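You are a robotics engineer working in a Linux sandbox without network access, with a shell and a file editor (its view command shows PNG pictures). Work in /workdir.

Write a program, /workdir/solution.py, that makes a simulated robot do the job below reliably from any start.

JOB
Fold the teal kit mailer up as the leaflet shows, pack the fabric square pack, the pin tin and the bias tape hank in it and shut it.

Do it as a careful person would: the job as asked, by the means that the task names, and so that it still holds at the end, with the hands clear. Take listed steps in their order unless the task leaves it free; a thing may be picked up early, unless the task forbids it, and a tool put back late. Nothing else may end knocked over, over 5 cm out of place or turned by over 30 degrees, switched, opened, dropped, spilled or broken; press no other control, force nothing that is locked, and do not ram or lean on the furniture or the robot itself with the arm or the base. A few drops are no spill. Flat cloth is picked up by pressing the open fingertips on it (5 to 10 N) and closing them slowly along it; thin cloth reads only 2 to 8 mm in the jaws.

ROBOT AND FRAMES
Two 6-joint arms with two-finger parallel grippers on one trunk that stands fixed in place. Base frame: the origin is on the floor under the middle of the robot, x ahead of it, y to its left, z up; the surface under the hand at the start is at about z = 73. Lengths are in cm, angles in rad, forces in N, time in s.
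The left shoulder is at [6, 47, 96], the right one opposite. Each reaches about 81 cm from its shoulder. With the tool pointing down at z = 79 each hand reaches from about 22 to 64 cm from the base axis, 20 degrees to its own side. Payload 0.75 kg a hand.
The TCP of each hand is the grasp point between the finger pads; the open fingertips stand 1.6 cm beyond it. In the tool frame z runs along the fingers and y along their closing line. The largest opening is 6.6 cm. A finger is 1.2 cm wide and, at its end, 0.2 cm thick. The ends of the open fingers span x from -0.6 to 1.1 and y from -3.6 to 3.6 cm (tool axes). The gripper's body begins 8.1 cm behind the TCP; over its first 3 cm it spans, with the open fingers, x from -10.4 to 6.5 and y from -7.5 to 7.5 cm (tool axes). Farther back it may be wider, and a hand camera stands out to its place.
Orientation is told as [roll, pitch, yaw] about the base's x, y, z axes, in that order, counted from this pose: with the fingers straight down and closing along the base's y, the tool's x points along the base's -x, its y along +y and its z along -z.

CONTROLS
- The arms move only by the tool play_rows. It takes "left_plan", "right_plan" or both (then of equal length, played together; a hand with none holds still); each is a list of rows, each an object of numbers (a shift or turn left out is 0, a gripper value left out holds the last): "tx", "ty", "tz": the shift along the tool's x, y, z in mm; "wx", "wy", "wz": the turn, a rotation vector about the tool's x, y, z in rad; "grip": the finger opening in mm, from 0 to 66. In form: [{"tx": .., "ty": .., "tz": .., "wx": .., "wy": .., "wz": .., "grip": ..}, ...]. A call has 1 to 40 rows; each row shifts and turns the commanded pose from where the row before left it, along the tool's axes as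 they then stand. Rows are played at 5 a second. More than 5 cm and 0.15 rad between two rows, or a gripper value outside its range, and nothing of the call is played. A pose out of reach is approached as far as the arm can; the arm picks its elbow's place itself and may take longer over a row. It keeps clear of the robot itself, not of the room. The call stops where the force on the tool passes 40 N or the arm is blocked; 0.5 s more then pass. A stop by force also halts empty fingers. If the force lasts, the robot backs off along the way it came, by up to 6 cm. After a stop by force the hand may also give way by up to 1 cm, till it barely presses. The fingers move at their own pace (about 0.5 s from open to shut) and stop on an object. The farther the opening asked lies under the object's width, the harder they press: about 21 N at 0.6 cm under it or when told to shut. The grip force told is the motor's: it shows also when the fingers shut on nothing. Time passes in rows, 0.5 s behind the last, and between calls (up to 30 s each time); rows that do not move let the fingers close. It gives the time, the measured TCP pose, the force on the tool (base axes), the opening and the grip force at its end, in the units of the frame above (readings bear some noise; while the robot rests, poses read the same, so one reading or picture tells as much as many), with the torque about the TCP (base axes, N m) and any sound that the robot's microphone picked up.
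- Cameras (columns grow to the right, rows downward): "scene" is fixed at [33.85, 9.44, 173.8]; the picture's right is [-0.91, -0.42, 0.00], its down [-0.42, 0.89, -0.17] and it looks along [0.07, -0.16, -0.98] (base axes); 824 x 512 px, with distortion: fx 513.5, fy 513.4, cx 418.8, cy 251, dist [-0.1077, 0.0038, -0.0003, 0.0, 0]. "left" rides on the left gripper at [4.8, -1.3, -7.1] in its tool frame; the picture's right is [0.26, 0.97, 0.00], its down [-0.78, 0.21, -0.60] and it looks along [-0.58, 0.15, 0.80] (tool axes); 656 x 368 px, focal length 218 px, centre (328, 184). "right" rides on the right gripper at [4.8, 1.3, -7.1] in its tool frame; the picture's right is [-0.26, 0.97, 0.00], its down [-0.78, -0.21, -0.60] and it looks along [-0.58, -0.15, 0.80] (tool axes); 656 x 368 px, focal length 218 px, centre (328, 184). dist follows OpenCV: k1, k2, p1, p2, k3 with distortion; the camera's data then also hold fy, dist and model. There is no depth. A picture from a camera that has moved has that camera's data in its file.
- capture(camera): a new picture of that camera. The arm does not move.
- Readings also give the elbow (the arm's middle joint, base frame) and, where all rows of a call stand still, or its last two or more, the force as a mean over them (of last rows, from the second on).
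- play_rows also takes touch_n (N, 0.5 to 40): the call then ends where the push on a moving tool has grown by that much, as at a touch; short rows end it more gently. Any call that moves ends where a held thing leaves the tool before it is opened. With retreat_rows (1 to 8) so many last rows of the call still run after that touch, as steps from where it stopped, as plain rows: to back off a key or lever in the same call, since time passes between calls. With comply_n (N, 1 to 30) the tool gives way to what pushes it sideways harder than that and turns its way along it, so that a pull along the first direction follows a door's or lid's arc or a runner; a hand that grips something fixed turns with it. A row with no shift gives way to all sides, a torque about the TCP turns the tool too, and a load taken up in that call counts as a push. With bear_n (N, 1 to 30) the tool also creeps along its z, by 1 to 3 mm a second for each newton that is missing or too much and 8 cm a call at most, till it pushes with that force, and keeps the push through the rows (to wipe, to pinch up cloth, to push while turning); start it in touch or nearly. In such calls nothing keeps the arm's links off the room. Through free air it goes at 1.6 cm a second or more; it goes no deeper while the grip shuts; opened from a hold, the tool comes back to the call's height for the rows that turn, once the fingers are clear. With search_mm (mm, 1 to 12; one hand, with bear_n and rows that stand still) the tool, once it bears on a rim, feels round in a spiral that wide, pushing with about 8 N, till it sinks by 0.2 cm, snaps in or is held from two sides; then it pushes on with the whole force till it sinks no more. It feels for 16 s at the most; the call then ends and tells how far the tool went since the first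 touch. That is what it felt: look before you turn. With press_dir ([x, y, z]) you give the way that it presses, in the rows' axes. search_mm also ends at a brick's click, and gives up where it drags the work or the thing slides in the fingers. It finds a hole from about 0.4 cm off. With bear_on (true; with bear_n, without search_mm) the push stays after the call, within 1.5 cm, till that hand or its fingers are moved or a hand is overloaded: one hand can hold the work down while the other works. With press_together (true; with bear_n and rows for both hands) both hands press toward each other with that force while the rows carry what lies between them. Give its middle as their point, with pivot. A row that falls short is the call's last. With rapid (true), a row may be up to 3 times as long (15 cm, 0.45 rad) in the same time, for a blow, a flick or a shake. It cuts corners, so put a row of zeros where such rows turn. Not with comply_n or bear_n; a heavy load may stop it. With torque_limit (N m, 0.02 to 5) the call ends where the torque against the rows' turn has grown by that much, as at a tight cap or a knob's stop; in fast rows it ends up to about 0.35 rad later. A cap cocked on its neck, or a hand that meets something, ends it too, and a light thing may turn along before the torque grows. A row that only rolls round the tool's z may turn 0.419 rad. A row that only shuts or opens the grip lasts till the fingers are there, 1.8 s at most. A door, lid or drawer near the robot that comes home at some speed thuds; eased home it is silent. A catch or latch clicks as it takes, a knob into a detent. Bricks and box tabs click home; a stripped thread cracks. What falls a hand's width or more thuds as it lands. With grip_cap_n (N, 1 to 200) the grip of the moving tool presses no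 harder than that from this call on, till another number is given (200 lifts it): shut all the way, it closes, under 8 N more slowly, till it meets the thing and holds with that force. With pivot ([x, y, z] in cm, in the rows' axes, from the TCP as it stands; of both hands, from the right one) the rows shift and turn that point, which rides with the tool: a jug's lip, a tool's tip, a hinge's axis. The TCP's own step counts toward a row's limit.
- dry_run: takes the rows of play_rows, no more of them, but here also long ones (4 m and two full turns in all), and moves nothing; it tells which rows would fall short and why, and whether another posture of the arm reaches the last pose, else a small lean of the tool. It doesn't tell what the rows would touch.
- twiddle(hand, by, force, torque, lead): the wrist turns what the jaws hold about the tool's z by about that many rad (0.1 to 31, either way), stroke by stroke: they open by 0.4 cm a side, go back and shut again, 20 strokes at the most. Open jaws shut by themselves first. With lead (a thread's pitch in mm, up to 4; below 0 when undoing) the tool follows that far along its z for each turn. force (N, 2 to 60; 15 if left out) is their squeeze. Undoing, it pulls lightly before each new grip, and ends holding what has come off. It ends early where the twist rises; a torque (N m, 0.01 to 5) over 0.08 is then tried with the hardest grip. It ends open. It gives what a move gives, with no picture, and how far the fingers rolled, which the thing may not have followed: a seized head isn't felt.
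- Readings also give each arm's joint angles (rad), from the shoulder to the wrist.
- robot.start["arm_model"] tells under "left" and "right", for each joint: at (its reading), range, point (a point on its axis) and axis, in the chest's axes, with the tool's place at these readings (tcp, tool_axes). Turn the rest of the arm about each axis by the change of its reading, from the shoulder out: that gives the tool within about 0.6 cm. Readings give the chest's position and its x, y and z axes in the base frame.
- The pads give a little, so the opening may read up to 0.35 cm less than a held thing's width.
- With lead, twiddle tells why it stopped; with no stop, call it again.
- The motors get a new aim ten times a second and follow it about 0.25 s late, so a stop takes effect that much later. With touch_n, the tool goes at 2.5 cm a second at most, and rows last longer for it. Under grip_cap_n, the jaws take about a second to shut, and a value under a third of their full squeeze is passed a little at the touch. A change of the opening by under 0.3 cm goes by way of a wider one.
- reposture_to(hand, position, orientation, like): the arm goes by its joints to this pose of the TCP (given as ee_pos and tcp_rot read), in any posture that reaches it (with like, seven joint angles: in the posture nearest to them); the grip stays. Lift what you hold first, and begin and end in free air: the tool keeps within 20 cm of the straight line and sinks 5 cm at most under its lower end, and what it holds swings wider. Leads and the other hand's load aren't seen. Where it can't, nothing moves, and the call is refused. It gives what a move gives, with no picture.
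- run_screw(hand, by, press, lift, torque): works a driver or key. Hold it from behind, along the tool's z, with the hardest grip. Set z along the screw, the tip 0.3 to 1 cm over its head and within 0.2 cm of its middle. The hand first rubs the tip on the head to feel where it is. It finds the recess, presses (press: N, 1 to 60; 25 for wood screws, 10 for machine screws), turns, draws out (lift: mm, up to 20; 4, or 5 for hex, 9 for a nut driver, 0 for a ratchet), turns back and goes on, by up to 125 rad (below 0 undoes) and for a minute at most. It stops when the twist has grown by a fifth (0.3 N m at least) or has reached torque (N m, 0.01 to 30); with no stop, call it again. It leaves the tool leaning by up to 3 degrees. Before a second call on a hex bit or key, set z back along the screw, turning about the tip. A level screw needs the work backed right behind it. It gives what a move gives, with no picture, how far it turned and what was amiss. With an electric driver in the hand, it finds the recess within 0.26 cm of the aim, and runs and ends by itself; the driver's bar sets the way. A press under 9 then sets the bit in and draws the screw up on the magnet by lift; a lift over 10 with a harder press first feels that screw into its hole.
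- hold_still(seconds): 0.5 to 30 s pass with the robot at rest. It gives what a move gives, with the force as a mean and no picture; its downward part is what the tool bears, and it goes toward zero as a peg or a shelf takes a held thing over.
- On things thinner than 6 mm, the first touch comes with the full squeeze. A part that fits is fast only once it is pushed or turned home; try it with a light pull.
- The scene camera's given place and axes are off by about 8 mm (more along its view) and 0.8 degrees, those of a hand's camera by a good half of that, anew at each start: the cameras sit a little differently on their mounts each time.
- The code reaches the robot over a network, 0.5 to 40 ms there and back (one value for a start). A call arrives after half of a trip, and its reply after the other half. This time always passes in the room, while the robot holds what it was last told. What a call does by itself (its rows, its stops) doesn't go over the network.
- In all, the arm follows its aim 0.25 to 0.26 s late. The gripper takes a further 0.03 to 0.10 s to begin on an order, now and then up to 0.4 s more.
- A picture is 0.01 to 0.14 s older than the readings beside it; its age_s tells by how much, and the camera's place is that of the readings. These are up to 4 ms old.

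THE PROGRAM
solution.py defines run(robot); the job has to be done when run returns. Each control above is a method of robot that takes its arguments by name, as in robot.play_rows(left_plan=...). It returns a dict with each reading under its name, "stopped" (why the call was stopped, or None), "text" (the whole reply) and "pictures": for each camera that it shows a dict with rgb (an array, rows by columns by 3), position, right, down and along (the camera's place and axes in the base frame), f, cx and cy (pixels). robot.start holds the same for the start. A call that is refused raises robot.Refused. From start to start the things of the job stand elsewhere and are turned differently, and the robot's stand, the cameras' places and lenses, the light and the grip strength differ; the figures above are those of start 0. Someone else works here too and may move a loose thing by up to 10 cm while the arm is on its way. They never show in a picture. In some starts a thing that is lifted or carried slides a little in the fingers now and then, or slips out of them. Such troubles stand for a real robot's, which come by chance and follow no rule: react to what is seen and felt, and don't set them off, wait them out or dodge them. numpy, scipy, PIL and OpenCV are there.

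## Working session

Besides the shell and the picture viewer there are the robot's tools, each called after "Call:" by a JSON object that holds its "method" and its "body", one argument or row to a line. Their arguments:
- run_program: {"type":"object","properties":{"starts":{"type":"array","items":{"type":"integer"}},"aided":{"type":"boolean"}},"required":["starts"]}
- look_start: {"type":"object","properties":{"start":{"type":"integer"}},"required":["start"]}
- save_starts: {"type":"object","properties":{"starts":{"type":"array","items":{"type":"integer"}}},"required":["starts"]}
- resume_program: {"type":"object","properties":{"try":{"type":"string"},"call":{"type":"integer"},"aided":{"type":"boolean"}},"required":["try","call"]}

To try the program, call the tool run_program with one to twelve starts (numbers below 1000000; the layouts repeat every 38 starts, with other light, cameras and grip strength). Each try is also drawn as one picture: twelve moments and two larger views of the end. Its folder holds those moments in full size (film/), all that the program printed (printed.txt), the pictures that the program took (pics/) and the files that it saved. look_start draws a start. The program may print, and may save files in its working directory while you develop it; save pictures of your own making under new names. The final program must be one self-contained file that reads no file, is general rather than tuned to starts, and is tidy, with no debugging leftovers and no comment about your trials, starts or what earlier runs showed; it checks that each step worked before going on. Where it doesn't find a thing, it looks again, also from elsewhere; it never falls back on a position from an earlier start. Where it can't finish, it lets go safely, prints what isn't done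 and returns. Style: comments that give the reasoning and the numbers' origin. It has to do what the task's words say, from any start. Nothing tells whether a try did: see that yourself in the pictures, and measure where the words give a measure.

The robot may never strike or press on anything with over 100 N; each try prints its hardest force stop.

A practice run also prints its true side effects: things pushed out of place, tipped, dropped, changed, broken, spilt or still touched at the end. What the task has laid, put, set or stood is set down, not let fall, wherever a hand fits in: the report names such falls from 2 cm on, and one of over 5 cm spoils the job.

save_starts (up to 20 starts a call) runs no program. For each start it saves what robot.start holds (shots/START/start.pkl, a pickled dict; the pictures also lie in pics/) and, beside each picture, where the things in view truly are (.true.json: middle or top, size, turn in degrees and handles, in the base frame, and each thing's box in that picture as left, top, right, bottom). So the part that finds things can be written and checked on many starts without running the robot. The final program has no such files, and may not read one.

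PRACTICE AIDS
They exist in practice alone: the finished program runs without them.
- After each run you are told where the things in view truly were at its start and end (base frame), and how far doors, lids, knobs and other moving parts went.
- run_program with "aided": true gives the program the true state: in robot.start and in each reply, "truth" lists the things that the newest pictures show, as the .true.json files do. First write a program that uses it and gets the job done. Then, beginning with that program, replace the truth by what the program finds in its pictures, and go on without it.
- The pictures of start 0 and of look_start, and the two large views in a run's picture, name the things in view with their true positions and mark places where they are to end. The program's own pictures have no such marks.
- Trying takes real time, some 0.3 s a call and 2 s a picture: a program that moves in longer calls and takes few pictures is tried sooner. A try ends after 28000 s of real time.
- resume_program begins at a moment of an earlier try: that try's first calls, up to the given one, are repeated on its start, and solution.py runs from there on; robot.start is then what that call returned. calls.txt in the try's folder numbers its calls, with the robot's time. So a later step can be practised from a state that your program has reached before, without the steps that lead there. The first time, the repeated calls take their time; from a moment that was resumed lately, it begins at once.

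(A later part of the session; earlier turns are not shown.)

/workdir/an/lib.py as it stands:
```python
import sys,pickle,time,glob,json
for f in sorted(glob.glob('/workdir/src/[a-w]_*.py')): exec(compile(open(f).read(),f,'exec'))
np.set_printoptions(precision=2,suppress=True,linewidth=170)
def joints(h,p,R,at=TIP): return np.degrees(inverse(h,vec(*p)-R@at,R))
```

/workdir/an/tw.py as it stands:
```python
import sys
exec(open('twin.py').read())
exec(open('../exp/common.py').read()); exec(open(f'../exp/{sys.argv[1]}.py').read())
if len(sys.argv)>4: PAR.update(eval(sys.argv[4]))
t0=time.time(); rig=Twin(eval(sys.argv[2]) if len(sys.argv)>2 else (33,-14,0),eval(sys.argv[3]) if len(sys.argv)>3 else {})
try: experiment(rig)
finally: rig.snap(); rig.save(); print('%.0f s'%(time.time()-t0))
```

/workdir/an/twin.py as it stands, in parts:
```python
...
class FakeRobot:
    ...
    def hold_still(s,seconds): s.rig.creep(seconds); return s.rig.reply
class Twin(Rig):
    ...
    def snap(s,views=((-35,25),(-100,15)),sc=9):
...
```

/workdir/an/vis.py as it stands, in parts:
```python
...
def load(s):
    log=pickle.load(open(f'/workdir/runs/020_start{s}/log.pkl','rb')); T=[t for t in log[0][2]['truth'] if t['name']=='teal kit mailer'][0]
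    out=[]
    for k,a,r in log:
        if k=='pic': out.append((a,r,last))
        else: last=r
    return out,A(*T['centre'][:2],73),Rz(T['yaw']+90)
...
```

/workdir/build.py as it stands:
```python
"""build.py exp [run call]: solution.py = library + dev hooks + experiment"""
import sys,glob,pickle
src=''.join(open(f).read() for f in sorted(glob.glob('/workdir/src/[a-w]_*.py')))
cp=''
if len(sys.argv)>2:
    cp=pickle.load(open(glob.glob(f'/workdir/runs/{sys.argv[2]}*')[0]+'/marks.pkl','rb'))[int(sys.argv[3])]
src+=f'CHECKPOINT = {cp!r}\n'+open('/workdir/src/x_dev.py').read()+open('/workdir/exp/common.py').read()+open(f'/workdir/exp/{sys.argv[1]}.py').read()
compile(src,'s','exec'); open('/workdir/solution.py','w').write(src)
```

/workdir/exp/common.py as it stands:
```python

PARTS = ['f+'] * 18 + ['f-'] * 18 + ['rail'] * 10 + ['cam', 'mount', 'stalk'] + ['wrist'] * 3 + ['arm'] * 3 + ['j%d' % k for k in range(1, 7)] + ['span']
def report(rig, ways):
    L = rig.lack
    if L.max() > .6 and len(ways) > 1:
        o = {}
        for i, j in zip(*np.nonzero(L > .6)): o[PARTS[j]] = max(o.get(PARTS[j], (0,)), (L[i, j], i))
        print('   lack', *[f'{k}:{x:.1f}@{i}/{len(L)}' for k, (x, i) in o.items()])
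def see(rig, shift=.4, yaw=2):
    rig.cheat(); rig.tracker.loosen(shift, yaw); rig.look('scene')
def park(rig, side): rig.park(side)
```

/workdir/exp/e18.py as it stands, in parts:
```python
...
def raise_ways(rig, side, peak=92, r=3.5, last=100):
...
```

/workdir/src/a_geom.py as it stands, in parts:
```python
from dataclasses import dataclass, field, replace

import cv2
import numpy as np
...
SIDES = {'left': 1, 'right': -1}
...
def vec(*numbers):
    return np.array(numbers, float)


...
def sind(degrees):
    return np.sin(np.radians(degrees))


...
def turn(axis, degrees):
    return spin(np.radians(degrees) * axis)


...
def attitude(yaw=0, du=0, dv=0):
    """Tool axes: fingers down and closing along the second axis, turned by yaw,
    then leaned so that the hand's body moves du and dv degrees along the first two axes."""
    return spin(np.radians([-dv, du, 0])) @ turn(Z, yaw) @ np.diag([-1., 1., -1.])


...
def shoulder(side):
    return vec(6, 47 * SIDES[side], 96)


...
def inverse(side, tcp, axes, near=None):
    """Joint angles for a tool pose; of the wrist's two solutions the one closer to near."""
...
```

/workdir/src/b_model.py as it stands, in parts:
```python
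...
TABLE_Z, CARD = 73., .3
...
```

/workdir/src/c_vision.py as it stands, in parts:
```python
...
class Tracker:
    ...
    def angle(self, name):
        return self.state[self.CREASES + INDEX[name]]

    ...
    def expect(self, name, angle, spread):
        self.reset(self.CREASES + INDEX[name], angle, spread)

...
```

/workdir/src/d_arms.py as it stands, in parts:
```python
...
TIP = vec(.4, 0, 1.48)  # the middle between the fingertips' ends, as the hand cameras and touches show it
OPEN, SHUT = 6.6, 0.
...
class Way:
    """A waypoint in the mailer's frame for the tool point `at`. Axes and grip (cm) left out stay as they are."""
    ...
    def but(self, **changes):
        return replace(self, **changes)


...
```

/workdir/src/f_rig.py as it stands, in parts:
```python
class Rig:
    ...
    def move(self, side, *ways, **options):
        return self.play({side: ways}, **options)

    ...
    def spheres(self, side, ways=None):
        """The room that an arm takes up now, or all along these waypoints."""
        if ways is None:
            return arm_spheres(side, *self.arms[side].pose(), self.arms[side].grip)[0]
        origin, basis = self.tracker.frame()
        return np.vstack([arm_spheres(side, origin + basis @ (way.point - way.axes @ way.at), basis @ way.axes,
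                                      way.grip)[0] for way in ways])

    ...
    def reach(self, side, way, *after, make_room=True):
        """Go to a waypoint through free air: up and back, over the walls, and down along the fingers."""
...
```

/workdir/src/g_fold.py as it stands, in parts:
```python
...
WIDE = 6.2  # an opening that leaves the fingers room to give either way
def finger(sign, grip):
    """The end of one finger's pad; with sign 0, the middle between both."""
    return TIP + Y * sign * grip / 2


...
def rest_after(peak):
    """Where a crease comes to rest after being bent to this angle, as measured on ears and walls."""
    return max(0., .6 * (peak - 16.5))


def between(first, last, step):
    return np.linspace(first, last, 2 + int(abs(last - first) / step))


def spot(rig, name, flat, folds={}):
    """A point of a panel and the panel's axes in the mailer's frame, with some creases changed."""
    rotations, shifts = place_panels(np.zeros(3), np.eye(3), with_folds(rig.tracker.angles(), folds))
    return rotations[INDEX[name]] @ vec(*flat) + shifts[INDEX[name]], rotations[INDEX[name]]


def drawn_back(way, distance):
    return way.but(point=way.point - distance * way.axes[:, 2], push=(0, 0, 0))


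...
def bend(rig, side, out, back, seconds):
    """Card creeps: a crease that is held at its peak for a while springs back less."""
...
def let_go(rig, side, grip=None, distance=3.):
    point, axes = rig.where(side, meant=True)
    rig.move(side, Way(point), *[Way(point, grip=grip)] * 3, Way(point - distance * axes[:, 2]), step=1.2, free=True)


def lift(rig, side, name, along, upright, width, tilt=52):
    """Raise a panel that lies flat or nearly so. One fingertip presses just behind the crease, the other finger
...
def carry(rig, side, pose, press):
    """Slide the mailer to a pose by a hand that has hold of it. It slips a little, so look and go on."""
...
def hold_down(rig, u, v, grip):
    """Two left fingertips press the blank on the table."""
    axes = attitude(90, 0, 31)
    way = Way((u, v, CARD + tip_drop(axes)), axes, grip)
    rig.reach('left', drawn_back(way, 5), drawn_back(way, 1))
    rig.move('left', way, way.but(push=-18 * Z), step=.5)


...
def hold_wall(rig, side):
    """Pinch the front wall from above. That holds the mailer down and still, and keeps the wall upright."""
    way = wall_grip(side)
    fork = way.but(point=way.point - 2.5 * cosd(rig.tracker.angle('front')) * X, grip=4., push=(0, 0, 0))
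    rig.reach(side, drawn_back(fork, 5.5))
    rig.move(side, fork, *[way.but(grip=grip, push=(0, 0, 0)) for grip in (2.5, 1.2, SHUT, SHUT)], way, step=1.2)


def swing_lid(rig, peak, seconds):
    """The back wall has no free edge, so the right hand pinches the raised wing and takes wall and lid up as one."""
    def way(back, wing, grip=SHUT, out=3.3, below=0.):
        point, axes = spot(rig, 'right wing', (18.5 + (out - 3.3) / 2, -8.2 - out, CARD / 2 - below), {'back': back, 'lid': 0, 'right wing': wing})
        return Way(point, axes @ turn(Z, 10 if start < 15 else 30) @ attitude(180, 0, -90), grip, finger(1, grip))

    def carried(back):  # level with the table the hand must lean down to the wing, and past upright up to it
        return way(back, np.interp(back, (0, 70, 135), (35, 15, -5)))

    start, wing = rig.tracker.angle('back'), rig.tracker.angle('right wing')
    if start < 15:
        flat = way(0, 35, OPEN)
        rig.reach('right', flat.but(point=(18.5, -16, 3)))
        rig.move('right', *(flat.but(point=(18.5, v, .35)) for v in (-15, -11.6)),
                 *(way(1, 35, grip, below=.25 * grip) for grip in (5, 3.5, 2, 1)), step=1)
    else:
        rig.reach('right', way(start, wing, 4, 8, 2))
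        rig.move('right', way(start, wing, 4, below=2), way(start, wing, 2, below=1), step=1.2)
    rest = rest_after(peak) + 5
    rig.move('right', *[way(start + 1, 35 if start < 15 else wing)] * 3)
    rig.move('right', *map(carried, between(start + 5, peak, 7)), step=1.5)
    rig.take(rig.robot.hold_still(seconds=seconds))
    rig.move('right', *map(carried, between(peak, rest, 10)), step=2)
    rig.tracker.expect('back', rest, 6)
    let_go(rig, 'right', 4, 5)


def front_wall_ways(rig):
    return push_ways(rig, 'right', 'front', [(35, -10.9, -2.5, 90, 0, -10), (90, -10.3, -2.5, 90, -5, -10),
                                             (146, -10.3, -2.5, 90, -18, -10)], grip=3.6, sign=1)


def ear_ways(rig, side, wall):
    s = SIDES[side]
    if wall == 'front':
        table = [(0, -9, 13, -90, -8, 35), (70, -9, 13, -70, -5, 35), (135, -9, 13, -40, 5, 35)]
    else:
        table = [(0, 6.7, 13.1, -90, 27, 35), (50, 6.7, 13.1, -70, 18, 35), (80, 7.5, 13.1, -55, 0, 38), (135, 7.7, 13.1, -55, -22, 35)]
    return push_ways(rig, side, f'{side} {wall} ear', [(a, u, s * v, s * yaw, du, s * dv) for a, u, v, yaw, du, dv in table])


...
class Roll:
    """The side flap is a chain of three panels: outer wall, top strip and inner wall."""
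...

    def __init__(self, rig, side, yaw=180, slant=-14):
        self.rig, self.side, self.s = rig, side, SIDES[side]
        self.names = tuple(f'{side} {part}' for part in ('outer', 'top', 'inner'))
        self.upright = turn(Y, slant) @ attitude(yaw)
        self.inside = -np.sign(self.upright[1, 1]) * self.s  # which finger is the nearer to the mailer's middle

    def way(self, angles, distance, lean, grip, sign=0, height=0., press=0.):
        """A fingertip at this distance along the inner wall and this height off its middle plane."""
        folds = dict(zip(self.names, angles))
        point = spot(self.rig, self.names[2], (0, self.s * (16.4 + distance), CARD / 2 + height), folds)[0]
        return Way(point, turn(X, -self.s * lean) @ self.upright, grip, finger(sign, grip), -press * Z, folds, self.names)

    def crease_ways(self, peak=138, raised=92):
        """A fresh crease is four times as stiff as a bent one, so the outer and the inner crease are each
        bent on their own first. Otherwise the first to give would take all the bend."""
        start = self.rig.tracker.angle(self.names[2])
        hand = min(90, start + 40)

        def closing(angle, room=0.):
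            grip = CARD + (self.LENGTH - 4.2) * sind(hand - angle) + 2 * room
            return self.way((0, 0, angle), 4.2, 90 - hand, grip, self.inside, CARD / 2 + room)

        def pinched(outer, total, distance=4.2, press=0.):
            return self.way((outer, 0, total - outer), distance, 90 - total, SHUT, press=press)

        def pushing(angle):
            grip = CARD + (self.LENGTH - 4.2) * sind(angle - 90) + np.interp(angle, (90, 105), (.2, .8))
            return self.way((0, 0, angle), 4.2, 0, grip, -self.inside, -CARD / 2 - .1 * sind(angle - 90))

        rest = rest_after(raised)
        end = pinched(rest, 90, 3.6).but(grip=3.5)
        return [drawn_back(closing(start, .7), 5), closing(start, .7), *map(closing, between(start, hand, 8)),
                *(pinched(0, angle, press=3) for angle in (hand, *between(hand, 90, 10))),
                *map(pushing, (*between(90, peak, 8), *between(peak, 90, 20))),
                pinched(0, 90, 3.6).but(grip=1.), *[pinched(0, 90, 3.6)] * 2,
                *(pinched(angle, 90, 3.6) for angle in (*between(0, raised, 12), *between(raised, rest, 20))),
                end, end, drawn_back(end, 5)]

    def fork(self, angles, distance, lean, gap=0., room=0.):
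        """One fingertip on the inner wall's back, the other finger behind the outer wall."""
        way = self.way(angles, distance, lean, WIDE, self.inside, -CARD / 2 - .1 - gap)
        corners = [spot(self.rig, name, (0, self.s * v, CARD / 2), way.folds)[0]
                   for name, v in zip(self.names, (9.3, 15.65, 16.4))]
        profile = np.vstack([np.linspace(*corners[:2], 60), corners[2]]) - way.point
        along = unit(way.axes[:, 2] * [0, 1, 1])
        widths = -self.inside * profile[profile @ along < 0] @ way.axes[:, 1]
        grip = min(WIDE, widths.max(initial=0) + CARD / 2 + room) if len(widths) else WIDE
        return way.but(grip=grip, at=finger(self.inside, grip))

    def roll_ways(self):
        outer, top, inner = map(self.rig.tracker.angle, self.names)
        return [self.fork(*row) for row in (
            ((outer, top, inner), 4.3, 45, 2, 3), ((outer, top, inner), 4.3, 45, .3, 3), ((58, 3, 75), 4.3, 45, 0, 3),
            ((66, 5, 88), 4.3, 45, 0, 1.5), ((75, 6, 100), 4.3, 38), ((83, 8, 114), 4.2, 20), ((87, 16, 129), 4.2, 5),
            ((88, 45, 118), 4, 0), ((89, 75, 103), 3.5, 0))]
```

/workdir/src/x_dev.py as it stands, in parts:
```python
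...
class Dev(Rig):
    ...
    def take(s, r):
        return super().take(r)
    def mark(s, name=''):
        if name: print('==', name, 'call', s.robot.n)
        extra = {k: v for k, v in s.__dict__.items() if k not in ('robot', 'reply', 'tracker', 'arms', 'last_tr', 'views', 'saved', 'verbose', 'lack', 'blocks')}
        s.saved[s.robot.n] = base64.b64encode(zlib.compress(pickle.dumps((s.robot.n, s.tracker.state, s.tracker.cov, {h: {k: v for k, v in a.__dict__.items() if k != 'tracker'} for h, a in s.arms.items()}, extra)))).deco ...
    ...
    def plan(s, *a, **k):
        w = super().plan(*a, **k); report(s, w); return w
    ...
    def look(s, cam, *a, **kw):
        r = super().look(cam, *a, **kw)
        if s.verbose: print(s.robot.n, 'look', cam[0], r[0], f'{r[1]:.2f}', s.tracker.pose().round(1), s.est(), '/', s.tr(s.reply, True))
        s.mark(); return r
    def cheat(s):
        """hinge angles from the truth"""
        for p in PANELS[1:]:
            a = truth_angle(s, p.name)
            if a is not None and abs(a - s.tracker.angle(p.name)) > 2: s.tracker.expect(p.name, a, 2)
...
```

Call:
{"method": "resume_program", "body": {
  "try": "058_start12",
  "call": 109,
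  "aided": true
}}

```text
start 12: the program ran to its end; ended at 430 s after 45 calls; force stops 0; side effects: kit box front is still touched; picture: runs/059_start12/film.png
truly, at the start (base frame, cm): teal kit mailer middle [38.2, -12.3, 73.1], turned -102.0 degrees; fabric square pack middle [55.6, 26.0, 74.2], turned 121.0 degrees; teal kit mailer inside top [38.6, -12.4, 73.3], turned -102.0 degrees; pin tin middle [48.5, 22.8, 74.2], turned 112.0 degrees; bias tape hank middle [42.2, 18.7, 74.2], turned 120.0 degrees; teal kit mailer front wall middle [29.6, -10.5, 73.1], turned to 0.0 degrees (shut 90.0, open 0.0); notions tray middle [49.0, 22.6, 73.6], turned 117.0 degrees; teal kit mailer left front ear middle [32.1, 0.7, 73.1], turned to -0.0 degrees (shut 90.0, open 0.0); teal kit mailer left outer wall middle [40.8, -0.1, 73.1], turned to -0.0 degrees (shut 90.0, open 0.0); teal kit mailer right front ear middle [27.3, -21.7, 73.1], turned to -0.0 degrees (shut 90.0, open 0.0); teal kit mailer left inner wall middle [42.3, 6.6, 73.1], turned to 0.0 degrees (shut 90.0, open 0.0); teal kit mailer back wall middle [46.8, -14.2, 73.1], turned to -0.0 degrees (shut 90.0, open 0.0); teal kit mailer right outer wall middle [35.5, -24.6, 73.1], turned to -0.0 degrees (shut 90.0, open 0.0); teal kit mailer left wall top middle [41.6, 3.3, 73.1], turned to 0.0 degrees (shut 90.0, open 0.0); teal kit mailer left back ear middle [49.1, -2.9, 73.1], turned to 0.0 degrees (shut 90.0, open 0.0); teal kit mailer right wall top middle [34.8, -28.0, 73.1], turned to 0.0 degrees (shut 90.0, open 0.0)
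truly, at the end (base frame, cm): teal kit mailer middle [36.8, -16.0, 73.2], turned -94.0 degrees; fabric square pack middle [55.6, 26.0, 74.2], turned 121.0 degrees; pin tin middle [48.5, 22.8, 74.2], turned 112.0 degrees; bias tape hank middle [42.2, 18.7, 74.2], turned 120.0 degrees; teal kit mailer front wall middle [31.2, -15.6, 76.3], turned to 90.5 degrees (shut 90.0, open 0.0); teal kit mailer left front ear middle [34.3, -6.3, 76.1], turned to 78.9 degrees (shut 90.0, open 0.0); teal kit mailer right front ear middle [32.9, -25.4, 76.1], turned to 74.5 degrees (shut 90.0, open 0.0); teal kit mailer right wall top middle [35.7, -31.9, 73.2], turned to 0.2 degrees (shut 90.0, open 0.0); teal kit mailer right outer wall middle [35.9, -28.4, 73.2], turned to 0.1 degrees (shut 90.0, open 0.0); teal kit mailer right inner wall middle [35.4, -35.3, 73.2], turned to 0.0 degrees (shut 90.0, open 0.0); teal kit mailer right back ear middle [40.6, -25.6, 76.9], turned to 81.9 degrees (shut 90.0, open 0.0); teal kit mailer left back ear middle [42.0, -6.9, 76.9], turned to 81.4 degrees (shut 90.0, open 0.0); teal kit mailer left outer wall middle [37.7, -3.5, 73.2], turned to 0.2 degrees (shut 90.0, open 0.0); teal kit mailer back wall middle [43.6, -16.5, 76.1], turned to 68.0 degrees (shut 90.0, open 0.0); teal kit mailer right lid wing middle [45.7, -27.1, 84.3], turned to 10.0 degrees (shut 90.0, open 0.0); teal kit mailer left wall top middle [38.0, 0.0, 73.2], turned to -1.0 degrees (shut 90.0, open 0.0)
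truly, parts that move: teal kit mailer front wall turns from 90 (shut) to 0 (open) degrees: 0 at the start, 0 to 140.8 on the way, 90.5 at the end; teal kit mailer left front ear turns from 90 (shut) to 0 (open) degrees: -0 at the start, -9 to 134.4 on the way, 78.9 at the end; teal kit mailer left outer wall turns from 90 (shut) to 0 (open) degrees: -0 at the start, -1.5 to 0.2 on the way, 0.2 at the end; teal kit mailer right front ear turns from 90 (shut) to 0 (open) degrees: -0 at the start, -9 to 126.7 on the way, 74.5 at the end; teal kit mailer left inner wall turns from 90 (shut) to 0 (open) degrees: 0 at the start, 0 to 31.5 on the way, 24.7 at the end; teal kit mailer back wall turns from 90 (shut) to 0 (open) degrees: -0 at the start, -0 to 78 on the way, 68 at the end; teal kit mailer right outer wall turns from 90 (shut) to 0 (open) degrees: -0 at the start, -0 to 0.3 on the way, 0.1 at the end; teal kit mailer left wall top turns from 90 (shut) to 0 (open) degrees: 0 at the start, -1.6 to 0 on the way, -1 at the end
121 look s 261 0.96 [ 36.7 -15.9  -4. ] F=89 B=75 LI=23 RW=10 / |36.8 -16.0 0.1 y-4 t0| F=90 B=74 RW=10 
== held call 121
122 l 8.9,16.0,3.5 e 0.4,0.1,0.0 F -11,7,3 g0.00 H 3,2,11 
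123 l 4.4,12.7,1.5 e 0.4,0.1,-0.2 F 12,-7,-9 g0.00 H 3,2,12 LBE=27 B=78 
124 l 2.3,9.4,3.0 e 0.1,-0.1,-0.0 F -1,1,-6 g0.00 H 4,2,10 LBE=95 B=76 
125 l 3.1,6.5,2.9 e 0.1,0.0,-0.1 F -7,11,4 g0.00 H 2,2,10 LBE=137 B=72 
127 l 2.6,14.6,6.3 e 0.0,-0.1,0.2 F 9,-8,-7 g0.00 H 1,2,11 LBE=82 B=69 
128 look s 209 0.94 [ 36.7 -16.   -4.1] F=88 B=70 LBE=81 LI=23 RW=10 / |36.8 -16.1 0.1 y-5 t0| F=90 LBE=82 LI=25 B=69 
== back call 128
129 l -7.9,15.4,6.6 e 0.0,0.2,-0.0 F -4,7,4 g0.00 H 1,2,11 
130 l -4.8,12.2,3.5 e -0.7,-0.5,-0.0 F -8,8,5 g0.00 H 1,3,11 LFE=31 
131 l -1.5,9.5,3.5 e 0.3,-0.1,-0.2 F -10,10,4 g0.00 H 1,2,12 LFE=95 
132 l -2.2,6.4,3.5 e 0.4,-0.0,-0.1 F -7,12,4 g0.00 H 1,2,11 LFE=132 
134 l -3.0,14.1,7.2 e -0.1,-0.4,0.0 F 8,-8,-6 g0.00 H 1,2,12 LFE=79 
135 look s 204 0.97 [ 36.7 -16.1  -4.3] F=88 B=70 LFE=79 LBE=81 LI=23 RW=10 / |36.8 -16.2 0.1 y-5 t0| F=90 LFE=79 LI=25 LBE=82 B=69 
== front call 135
136 r -5.7,-5.8,8.9 e 0.0,0.0,0.1 F 5,4,-6 g4.02 F=84 
137 r -4.9,-24.5,22.9 e 0.0,-0.2,-0.1 F 1,-1,4 g6.60 
138 l -5.7,5.5,8.1 e 0.1,-0.3,-0.3 F -8,13,2 g4.01 
139 l -5.8,3.1,3.5 e -0.1,0.1,-0.1 F 3,-8,12 g0.20 F=90 
140 look s 263 0.95 [ 37.1 -15.9  -3.9] F=90 B=70 LFE=79 LBE=81 LI=23 RW=9 / |36.8 -16.1 0.0 y-4 t0| F=90 LFE=79 LBE=81 B=68 LI=25 
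== held call 140
141 r 9.4,-15.4,2.9 e -0.1,-0.0,-0.0 F 2,-1,3 g0.00 H 2,-4,11 
142 r 4.5,-12.8,1.7 e 0.3,-0.1,-0.1 F 10,2,-8 g0.00 H 1,-4,11 RBE=22 B=74 
143 r 2.6,-9.6,3.3 e 0.2,0.0,-0.1 F 7,0,-7 g0.00 H 2,-4,11 RBE=90 
144 r 3.1,-6.4,3.1 e -0.2,0.1,-0.1 F 1,0,5 g0.00 H 1,-4,11 RBE=140 B=73 
146 r 2.9,-14.5,6.3 e -0.1,0.1,-0.1 F 7,2,-7 g0.00 H 1,-3,12 RBE=82 B=68 
147 look s 249 0.91 [ 37.2 -15.7  -3.8] F=89 B=70 LFE=79 LBE=81 LI=23 RBE=82 RW=9 / |36.8 -16.0 0.1 y-4 t0| F=90 LFE=79 RBE=82 RW=10 LBE=81 B=68 
== back call 147
148 r -7.9,-14.9,6.9 e 0.0,0.3,0.2 F -0,-2,4 g0.00 H 1,-3,11 
149 r -4.4,-12.8,3.4 e -0.3,-0.0,-0.2 F -8,-1,3 g0.00 H 1,-2,10 RFE=34 
150 r -1.6,-10.0,3.5 e 0.1,-0.4,-0.1 F -6,-4,3 g0.00 H -2,2,12 RFE=87 
151 r -2.3,-6.7,3.5 e 0.3,-0.2,-0.1 F -5,-4,3 g0.00 H -2,1,12 RFE=126 
153 r -2.9,-14.7,6.7 e -0.1,-0.2,-0.4 F 6,2,-7 g0.00 H -0,0,12 RFE=74 
154 look s 260 0.92 [ 37.2 -15.6  -3.8] F=87 B=70 LFE=79 LBE=81 LI=23 RFE=74 RBE=82 RW=9 / |36.8 -16.0 0.1 y-4 t0| F=90 LFE=79 RFE=74 RBE=82 LBE=81 B=68 RW=10 
== front call 154
```

```bash
cd /workdir; python - <<'E'
s=open('src/g_fold.py').read()
a=s.index('def swing_lid'); b=s.index('def front_wall_ways')
s=s[:a]+'''def on_wing(rig, side, back, wing, slant, grip=SHUT, out=3.3, below=0.):
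    """The hand along a wing, with the end of its rear finger so far out from the wing's crease and below its middle plane."""
    s = SIDES[side]
    point, axes = spot(rig, f'{side} wing', (16.8 + out / 2, s * (8.2 + out), CARD / 2 - below),
                       {'back': back, 'lid': 0, f'{side} wing': wing})
    return Way(point, axes @ turn(Z, -s * slant) @ attitude(180, 0, 90 * s), grip, finger(-s, grip))


def swing_lid(rig, peak, seconds):
    """The back wall has no free edge, so the right hand pinches the raised wing and takes wall and lid up as one."""
    start, wing = rig.tracker.angle('back'), rig.tracker.angle('right wing')
    way = partial(on_wing, rig, 'right', slant=10 if start < 15 else 30)

    def carried(back):  # level with the table the hand must lean down to the wing, and past upright up to it
        return way(back, np.interp(back, (0, 70, 135), (35, 15, -5)))

    if start < 15:
        flat, wing = way(0, 35, grip=OPEN), 35
        rig.reach('right', flat.but(point=(18.5, -16, 3)))
        rig.move('right', *(flat.but(point=(18.5, v, .35)) for v in (-15, -11.6)),
                 *(way(1, wing, grip=grip, below=.25 * grip) for grip in (5, 3.5, 2, 1)), step=1)
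    else:
        rig.reach('right', way(start, wing, grip=4, out=8, below=2))
        rig.move('right', *(way(start, wing, grip=grip, below=grip / 2) for grip in (4, 2)), step=1.2)
    rest = rest_after(peak) + 5
    rig.move('right', *[way(start + 1, wing)] * 3)
    rig.move('right', *map(carried, between(start + 5, peak, 7)), step=1.5)
    rig.take(rig.robot.hold_still(seconds=seconds))
    rig.move('right', *map(carried, between(peak, rest, 10)), step=2)
    rig.tracker.expect('back', rest, 6)
    let_go(rig, 'right', 4, 5)


def hold_lid(rig, side):
    """Pinch wing and lid together and stand the back wall upright. That keeps the back ears low, under the rolls."""
    start, wing = rig.tracker.angle('back'), rig.tracker.angle(f'{side} wing')
    way, below = partial(on_wing, rig, side, slant=25), 2.5 - 2.5 * sind(wing)
    rig.reach(side, way(start, 0, grip=5, out=8, below=below))
    rig.move(side, way(start, 0, grip=5, out=-1, below=below), way(start, 0, grip=2.5, out=-1, below=below / 2),
             *(way(back, 0, out=-1) for back in (start, start, *between(start, 89, 6))), step=1.2)
    rig.move(side, way(89, 0, out=-1).but(push=-8 * Z))
    rig.tracker.expect('back', 89, 3)


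'''+s[b:]
s=s.replace("(135, -9, 13, -40, 5, 35)]","(138, -9, 13, -40, 5, 35)]")
open('src/g_fold.py','w').write(s)
s=open('src/a_geom.py').read()
s=s.replace("from dataclasses import dataclass, field, replace\n","from dataclasses import dataclass, field, replace\nfrom functools import partial\n")
open('src/a_geom.py','w').write(s)
E
cat > exp/e25.py <<'E'
def steps(rig, side, ways, n):
    for k in range(0, len(ways), n): rig.move(side, *ways[k:k + n], step=1.2)
def experiment(rig):
    R, L = 'right', 'left'; rig.cheat()
    hold_lid(rig, L); see(rig)
    roll = Roll(rig, R); ways = roll.crease_ways(); rig.plan(R, ways, rig.spheres(L)); rig.reach(R, ways[0]); steps(rig, R, ways[1:], 6); see(rig); rig.snap()
    ways = roll.roll_ways(); rig.plan(R, ways, rig.spheres(L)); rig.reach(R, drawn_back(ways[0], 3)); steps(rig, R, ways, 1)
E
cd an; python tw.py e25 "(35,-15,0)" "{'front':84,'back':76,'right wing':10,'left inner':25,'right inner':33,'left front ear':79,'right front ear':77,'left back ear':82,'right back ear':82}" "dict(mu_table=.27,mu_pad=.8,m=.7,ear=1.5)"
```

```text
1 r -5.0,-25.0,23.0 F 0,-0,-0 F=85 B=71 LFE=79 LBE=82 LI=24 RFE=77 RBE=82 RI=32 RW=10 |35.0 -15.0 -0.0 y0 t0|  
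2 l 14.4,16.2,12.8 F -0,-0,-0  
3 l 5.9,7.2,10.8 F 0,0,-0 B=88  l.f>L l.f>LW 
4 l 5.9,7.2,10.8 F 0,0,8  l.f>L l.f>LW 
5 r -1.2,-21.0,7.8 F 0,0,-0  l.f>L l.f>LW 
6 r 0.0,-18.6,3.9 F 0,-1,1 RT=6 RI=52  l.f>L l.f>LW r.f>RI  r:LIMIT j4 2
7 r 0.0,-16.5,4.5 F 0,-1,5 RI=84  l.f>L l.f>LW r.f>RI  r:LIMIT j5 -62 r:PITCH 11
8 r -0.0,-14.4,3.8 F -0,-1,1 RT=13 RI=110  l.f>L l.f>LW r.f>RI  r:LIMIT j5 -68
9 r -0.0,-16.6,4.4 F 0,-0,0 RT=4 RI=85  l.f>L l.f>LW r.f>RFE r.f>RI  r:LIMIT j5 -71
10 r -0.0,-15.9,6.4 F -0,-0,-1 RO=20 RI=67  l.f>L l.f>LW r.f>RI  r:LIMIT j5 -64
11 r -0.7,-11.2,10.8 F -7,-21,-1 B=76 L=13 RFE=83 RO=59 RT=-5 RI=34 RW=24 |34.2 -13.4 0.4 y-0 t2|  l.f>L l.f>LW r.f>RI  r:LIMIT j5 -64
12 r -0.0,-14.3,8.8 F 0,0,-0 B=84 L=5 RFE=77 RO=24 RT=-0 RI=66 RW=10 |34.5 -15.1 0.2 y-0 t1|  l.f>L l.f>LW r.f>RI  r:LIMIT j5 -64
13 r -1.2,-14.3,13.6 F -0,0,0  l.f>L l.f>LW  r:LIMIT j5 -58
14 r -0.7,-20.2,9.4 F 0,0,-0  l.f>L l.f>LW  r:LIMIT j5 -295 r:PLATE 2.2
15 r -0.0,-18.1,7.3 F 0,0,-0  l.f>L l.f>LW  r:LIMIT j5 -287 r:PLATE 2.2
16 r -0.0,-16.4,7.3 F 0,0,0  l.f>L l.f>LW  r:LIMIT j5 -283
17 r 0.0,-10.2,9.4 F -0,-0,0 RO=44 RT=6 RI=88  l.f>L l.f>LW r.f>RI  r:LIMIT j5 -290
18 r -0.0,-8.4,8.4 F -0,-1,-0 RFE=80 RO=49 RT=0 RI=66  l.f>L l.f>LW r.f>RO r.f>RT  r:LIMIT j5 -288
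19 r -0.0,-7.5,7.6 F -0,-7,4 F=82 RO=56 RT=-10 RI=78 |34.5 -14.5 -0.0 y-1 t0|  l.f>L l.f>LW r.f>RI r.f>RO r.f>RT  r:LIMIT j5 -293
20 r -0.0,-6.6,6.4 F -0,-5,7 RFE=84 RBE=86 RO=64 RT=1  l.f>L l.f>LW r.f>RI r.f>RO r.f>RT  r:LIMIT j5 -362 r:PITCH 10
21 r -0.0,-7.2,5.0 F -0,-5,10 RI=90  l.f>L l.f>LW r.f>RI r.f>RT  r:LIMIT j5 -428 r:PITCH 11
22 r -0.1,-8.1,4.4 F -1,-7,10 RO=61 RI=98  l.f>L l.f>LW r.f>RI r.f>RT  r:LIMIT j5 -434
23 r -0.1,-8.9,4.2 F -1,-7,9 RO=58 RT=4 RI=101  l.f>L l.f>LW r.f>RI r.f>RT  r:LIMIT j5 -434
31 s
```

View /workdir/tmp/a.png

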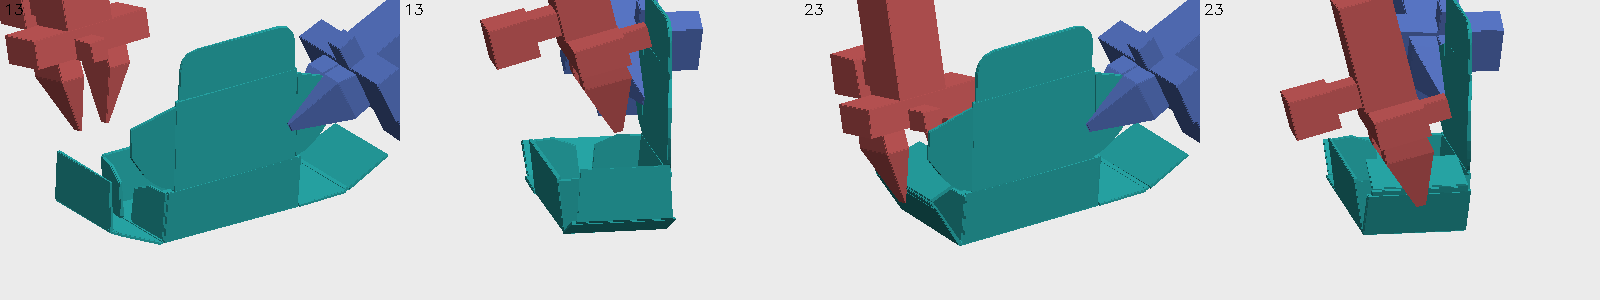

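```bash
cd /workdir; for r in 046 047 048 049 050 051; do echo "-- $r"; grep -E "R[OIT]=" runs/${r}_start12/printed.txt | sed -E 's/ e [-0-9.,]+//; s/ H [-0-9,]+//' | cut -c1-110 | tail -13; done
```

```text
-- 046
-- 047
67 r -0.2,-16.4,0.5 F -1,-0,17 g5.83 RI=23 
68 r 0.0,-15.3,4.3 F -1,-1,-6 g6.60 |38.4 -11.6 0.1 y-13 t0| RI=15 
69 look s 301 0.98 [ 38.3 -11.3 -12.5] F=71 RI=15 / |38.4 -11.6 0.1 y-13 t0| RI=15 F=70 
74 r -4.1,-10.9,3.8 F -10,-10,6 g0.01 RFE=12 RO=-3 LFE=-9 F=112 RT=2 
76 r -3.1,-9.1,3.7 F 4,6,-2 g0.01 stopped in row 3 (right hand): the force on the tool passed its limit at 41 
-- 048
72 r -9.7,-16.2,4.8 F 0,-1,4 g0.02 right hand out of reach, approached as far as the arm can: row 28 (row 28: 
-- 049
72 r -0.0,-18.8,3.4 F -2,-2,-0 g0.33 |38.6 -10.4 0.1 y-13 t0| RI=34 RT=6 
73 r -0.1,-12.5,3.6 F -4,-7,8 g0.18 |38.4 -11.4 0.1 y-13 t0| RI=130 
74 r 0.3,-17.7,4.6 F -1,-4,22 g0.20 |38.5 -11.0 0.1 y-12 t0| RI=66 RT=-2 
75 r -0.1,-20.6,10.3 F -1,-1,-6 g3.53 RI=63 
76 look s 330 0.99 [ 38.4 -10.8 -12.1] F=70 RT=-2 RI=63 / |38.4 -11.1 0.1 y-12 t0| RI=63 F=70 
90 r 0.0,-17.0,5.2 F 0,-1,-5 g1.48 RI=79 RT=2 RO=4 
91 r 0.0,-14.0,6.9 F -4,-1,6 g6.21 RI=67 RT=1 RO=-0 
92 r 0.2,-11.2,7.0 F -4,-7,5 g6.25 RI=127 RT=8 RO=2 
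93 r 0.1,-9.0,7.5 F -0,-3,-6 g4.27 RI=136 
94 r -0.1,-6.6,6.7 F -2,-1,-6 g4.36 RO=0 RI=74 RT=1 
99 look r 3 1.00 [ 38.4 -10.8 -12.1] F=70 RFE=77 RT=-2 RI=63 / |38.4 -11.0 0.0 y-12 t0| RFE=77 RI=74 F=70 
101 look r 0 0.00 [ 38.4 -10.8 -12.1] F=70 RFE=77 RT=-2 RI=63 / |38.4 -11.0 0.0 y-12 t0| RFE=77 RI=74 F=70 
104 look r 122 0.94 [ 38.2 -10.7 -12.1] F=70 RFE=78 RI=63 / |38.4 -11.0 0.0 y-12 t0| F=70 RFE=77 RI=74 
-- 050
89 r -0.1,-20.6,7.6 F 2,1,4 g3.52 |38.4 -11.0 0.0 y-12 t0| RI=63 F=70 RFE=76 
91 r -0.0,-15.2,8.1 F -3,-3,-4 g0.22 RI=37 RO=42 
92 r -0.0,-10.4,10.3 F -6,-11,-3 g0.22 RI=21 RT=-2 RO=78 F=68 RFE=84 
93 r -0.0,-12.5,9.3 F 7,9,-4 g0.22 RI=44 RO=57 RFE=76 
94 r -0.2,-12.8,13.5 F -0,-1,-6 g3.98 RI=50 RT=-0 RO=39 
96 r 0.3,-10.0,9.2 F -5,-5,5 g6.17 RT=3 RI=74 RO=59 
97 r 0.4,-8.2,8.4 F -4,-4,5 g6.17 RT=4 RI=86 RO=67 RFE=79 
98 r 0.4,-6.6,7.1 F -6,-6,3 g4.83 RT=6 RI=99 RO=77 RFE=83 F=66 
99 r 0.5,-6.7,6.9 F 2,2,2 g4.05 stopped in row 2 (left hand): the force on the tool passed its limit at 40 N (
-- 051
99 l 0.1,5.1,0.5 F 10,-7,7 g0.00 |38.4 -11.0 0.0 y-13 t0| RT=6 RI=100 RO=77 RFE=83 F=66 
100 r 0.4,-5.2,5.8 F -4,-5,7 g4.21 RI=103 RO=95 RFE=114 F=69 
101 r 0.4,-5.3,5.5 F -8,-9,20 g3.84 RT=4 RI=106 RO=99 RFE=119 F=71 
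103 r 0.5,-6.1,5.5 F 1,9,18 g3.70 RT=1 RI=109 RFE=117 
104 r 0.5,-6.6,5.5 F -4,2,21 g3.12 RI=119 RO=95 RFE=103 
105 look r 57 0.97 [ 38.2 -10.7 -12.1] F=68 RFE=76 RO=39 RT=-2 RI=50 / |38.3 -11.0 0.0 y-12 t0| RI=119 RO=95 R
106 r 0.6,-7.3,5.1 F -2,-6,-0 g2.69 stopped in row 4 (right hand): the force on the tool passed its limit at 4
```

```bash
cd /workdir/an; cat > q.py <<'E'
from lib import *
import pickle
st=pickle.load(open('../shots/0/start.pkl','rb'))
print([j['range'] for j in st['arm_model']['right']['joints']] if 'joints' in st['arm_model']['right'] else st['arm_model']['right'].keys())
path=[(19.5,2,55),(16,7.4,35),(10,10,5),(12,8.5,50),(6.5,7,40),(5.5,5,20),(8,3,0)]
for side,s in SIDES.items():
  for cx,cy in ((35,-15),(30,-12),(35,-22)) if s<0 else ((35,-12),(30,-12)):
    for yaw,sl in ((0,-10),(0,-30),(180,0),(180,8)):
        o=[]
        for v,z,lean in path:
            R=turn(X,-s*lean)@turn(Y,sl)@attitude(yaw); p=vec(cx-1,cy+s*v,73+z)-R@TIP; q=np.degrees(inverse(side,p,R))
            o.append(f'{q[3]:.0f}/{q[4]:.0f}/{q[5]:.0f}'+('!' if np.linalg.norm(p-20*R[:,2]-shoulder(side))>59.3 else ''))
        print(side[0],cx,cy,yaw,sl,*o)
E
python q.py
```

```text
dict_keys(['at', 'range', 'point', 'axis', 'slides', 'tcp', 'tool_axes'])
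l 35 -12 0 -10 -133/41/80 -57/15/-3 7/62/-66 -114/22/51 -50/15/-16 -0/39/-63 10/66/-68
l 35 -12 0 -30 -179/49/109 122/14/171 34/53/-89 162/24/125 101/14/-173 42/33/-106 35/56/-89
l 35 -12 180 0 -112/44/-115 -54/28/177 -3/70/121 -90/31/-149 -53/28/169 -14/48/129 0/75/118
l 35 -12 180 8 -96/48/-127 -52/40/176 -10/78/125 -79/40/-159 -53/39/169 -21/57/135 -7/84/122!
l 30 -12 0 -10 -145/45/88 -66/10/2 9/59/-72 -132/21/65 -55/9/-15 3/36/-71 11/62/-74
l 30 -12 0 -30 172/53/110 117/19/170 35/53/-96 151/28/130 102/19/-179 46/35/-115 36/56/-96
l 30 -12 180 0 -123/45/-107 -60/23/179 -2/65/117 -103/28/-140 -59/22/171 -13/43/124 0/68/114
l 30 -12 180 8 -106/47/-119 -57/34/178 -10/72/122 -88/36/-152 -58/33/172 -22/51/132 -7/75/119
r 35 -15 0 -10 87/56/-90 75/33/-55 -4/36/43 93/46/-71 96/30/-60 35/16/8 -14/29/56
r 35 -15 0 -30 121/66/-121 141/32/-112 -55/24/99 141/49/-106 165/33/-115 -133/14/-175 -74/25/122
r 35 -15 180 0 73/58/103 58/42/139 6/46/-148 77/51/122 75/38/138 35/30/-175 0/39/-139
r 35 -15 180 8 62/62/112 49/50/146 10/55/-153 66/57/131 63/46/147 34/40/-176 7/48/-147
r 30 -12 0 -10 100/56/-102 90/28/-61 -8/35/56 108/44/-78 114/26/-68 27/12/25 -16/30/68
r 30 -12 0 -30 134/77/-130 165/34/-121 -55/30/110 160/53/-111 -174/34/-123 -113/19/176 -67/29/126
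r 30 -12 180 0 84/55/92 68/36/136 5/44/-138 89/47/116 87/33/133 36/25/-167 0/37/-130
r 30 -12 180 8 72/57/103 57/44/145 12/52/-146 76/53/126 73/41/144 37/35/-171 8/45/-140
r 35 -22 0 -10 71/58/-86 64/40/-60 -1/33/29 78/52/-71 86/36/-64 48/17/-17 -14/23/47
r 35 -22 0 -30 99/61/-116 115/37/-107 -61/16/95 118/52/-105 146/39/-112 -168/17/-151 -97/21/138
r 35 -22 180 0 59/62/105 50/48/133 7/44/-159 65/57/120 68/43/132 38/30/171 0/34/-148
r 35 -22 180 8 50/66/113 42/55/140 10/53/-163 56/63/127 57/51/140 34/41/173 6/44/-155
```

```bash
cd /workdir; python - <<'E'
s=open('src/g_fold.py').read()
s=s.replace("def __init__(self, rig, side, yaw=180, slant=-14):","def __init__(self, rig, side, slant=-7):").replace("turn(Y, slant) @ attitude(yaw)\n        self.inside","turn(Y, slant) @ attitude()\n        self.inside")
s=s.replace("(0, self.s * (16.4 + distance), CARD / 2 + height)","(-.7, self.s * (16.4 + distance), CARD / 2 + height)")
a=s.index('    def crease_ways'); b=s.index('    def fork')
s=s[:a]+'''    def raise_ways(self, peak=88):
        """Pinch the inner wall and carry the outer wall up by it."""
        outer, top, inner = map(self.rig.tracker.angle, self.names)
        start, rest = max(38, outer + top + inner), rest_after(peak) + 5

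        def pinched(angle, grip=SHUT, distance=3.6):
            total = max(start, np.interp(angle, (0, 50, 88), (38, 70, 92)))
            return self.way((angle, 0, total - angle), distance, 90 - total, grip)

        fork = self.way((outer, top, inner), 4, 90 - start, 3.4, -self.inside, -1.2)
        return ([drawn_back(fork, 4), fork, *(pinched(outer + 3, grip) for grip in (2, 1, SHUT, SHUT)),
                 *map(pinched, between(outer + 8, peak, 10))],
                [*map(pinched, between(peak, rest, 15)), *[pinched(rest, 3.)] * 2, pinched(rest, 3., 8.5)])

'''+s[b:]
a=s.index('            ((outer, top, inner), 4.3, 45, 2, 3)')
s=s[:a]+'''            ((outer, top, inner), 4.3, 55, 2, 3), ((outer, top, inner), 4.3, 55, .3, 3), ((65, 0, 45), 4.3, 52, 0, 3),
            ((81, 2, 62), 4.3, 48, 0, 2), ((85, 4, 85), 4.3, 42, 0, 1), ((86, 6, 105), 4.3, 32, 0, .3), ((87, 10, 125), 4.2, 18),
            ((88, 25, 130), 4.2, 5), ((88, 55, 112), 4, 0), ((89, 80, 98), 3.5, 0))]
'''
open('src/g_fold.py','w').write(s)
E
cat > exp/e25.py <<'E'
def steps(rig, side, ways, n):
    for k in range(0, len(ways), n): rig.move(side, *ways[k:k + n], step=1.2)
def experiment(rig):
    R, L = 'right', 'left'; rig.cheat()
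    hold_wall(rig, L); see(rig); rig.chunk = 4
    roll = Roll(rig, R); out, back = roll.raise_ways(); rig.plan(R, out, rig.spheres(L)); bend(rig, R, out, back, 8); see(rig)
    ways = roll.roll_ways(); rig.plan(R, ways, rig.spheres(L)); rig.reach(R, drawn_back(ways[0], 3)); steps(rig, R, ways, 1)
E
cd an; python tw.py e25 "(35,-15,0)" "{'front':84,'back':78,'right wing':10,'left inner':25,'right inner':33,'left front ear':79,'right front ear':77,'left back ear':82,'right back ear':82}" "dict(mu_table=.27,mu_pad=.6,m=.7,ear=1.5)"
```

```text
1 r -5.0,-25.0,23.0 F 0,-0,-0 F=85 B=74 LFE=79 LBE=82 LI=24 RFE=77 RBE=82 RI=32 RW=10 |35.0 -15.0 -0.0 y-0 t0|  
2 l -5.9,5.8,8.4 F -0,-0,-0  
3 l -5.7,3.0,3.6 F -0,0,8 F=90  l.f>F 
4 r -1.2,-23.6,3.8 F 0,0,-0  l.f>F 
5 r -0.7,-19.2,2.8 F 0,-0,-0 RI=36  l.f>F r.f>RI 
6 r -0.7,-17.7,6.3 F -0,-0,-1 RFE=83 RO=26 RI=29  l.f>F r.f>RI 
7 r -0.7,-12.7,10.3 F 0,-1,-0 RFE=88 RO=66 RT=-3 RI=18  l.f>F r.f>RI 
8 r -0.7,-9.6,10.9 F 0,-1,1 RBE=88 RO=86 RI=12  l.f>F r.f>RI 
9 r -0.7,-17.1,13.3 F -0,-0,0 RFE=85 RBE=82 RO=39 RT=-0 RI=33  l.f>F r.f>RI 
10 r -1.1,-20.8,9.7 F 0,0,-0  l.f>F 
11 r -0.7,-18.4,7.9 F 0,0,-0  l.f>F 
12 r -0.7,-16.8,8.5 F 0,0,0  l.f>F 
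13 r -0.7,-11.1,10.7 F 0,-0,-0 RO=65 RT=4 RI=41  l.f>F r.f>RI 
14 r -0.7,-7.1,9.9 F 0,-0,1 RFE=89 RBE=86 RO=81 RT=8 RI=53  l.f>F r.f>RI 
15 r -0.7,-5.7,8.1 F 0,-0,1 RO=85 RT=15 RI=71  l.f>F r.f>RI 
16 r -0.7,-5.6,6.4 F 0,-0,2 RBE=89 RO=88 RI=92  l.f>F r.f>RI 
17 r -0.7,-6.2,4.8 F 0,0,2 RI=117  l.f>F r.f>RI r.f>RO 
18 r -0.7,-7.0,4.0 F 0,1,4 RT=23 RI=127  l.f>F r.f>RI r.f>RO 
19 r -0.7,-7.4,3.8 F 0,3,7 RT=29  l.f>F r.f>RI r.f>RO 
20 r -0.7,-7.9,3.8 F 0,4,7  l.f>F r.f>RI r.f>RO 
13 s
```

```bash
cd /workdir; cat > exp/e26.py <<'E'
def lifts(rig, name, *a, goal=26, **k):
    for n in range(3):
        if rig.tracker.angle(name) > goal: break
        lift(rig, 'right', name, *a, **k); see(rig); rig.cheat()
def steps(rig, side, ways, n):
    for k in range(0, len(ways), n): rig.move(side, *ways[k:k + n], step=1.2)
def say(rig, name):
    v = rig.verbose; rig.verbose = True; see(rig); rig.cheat(); rig.verbose = v; rig.mark(name)
def experiment(rig):
    R, L = 'right', 'left'; rig.cheat(); rig.verbose = False
    lifts(rig, 'right inner', 0, attitude(), 5.97)
    hold_down(rig, -2, 6, 4.); swing_lid(rig, 78, 5)
    park(rig, R); carry(rig, L, vec(36.5, -15, 0), 14); let_go(rig, L); say(rig, 'dragged')
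    hold_down(rig, 0, 15.3, WIDE); swing_lid(rig, 146, 20); say(rig, 'back')
    bend(rig, R, *front_wall_ways(rig), 20); let_go(rig, L); park(rig, L); say(rig, 'front')
    hold_wall(rig, R); say(rig, 'held')
    for wall in ('back', 'front'): bend(rig, L, *ear_ways(rig, L, wall), 8); say(rig, wall)
    let_go(rig, R, 4, 6); hold_wall(rig, L)
    for wall in ('back', 'front'): bend(rig, R, *ear_ways(rig, R, wall), 8)
    say(rig, 'ears'); rig.verbose = True; rig.chunk = 4
    roll = Roll(rig, R); out, back = roll.raise_ways(); rig.plan(R, out, rig.spheres(L)); bend(rig, R, out, back, 8); say(rig, 'raised')
    ways = roll.roll_ways(); rig.plan(R, ways, rig.spheres(L)); rig.reach(R, drawn_back(ways[0], 3)); steps(rig, R, ways, 1)
    rig.look(R); rig.move(R, *[ways[-1].but(grip=SHUT)] * 4); rig.look(R)
E
python build.py e26 057_start12 76
```

```text
(no output)
```

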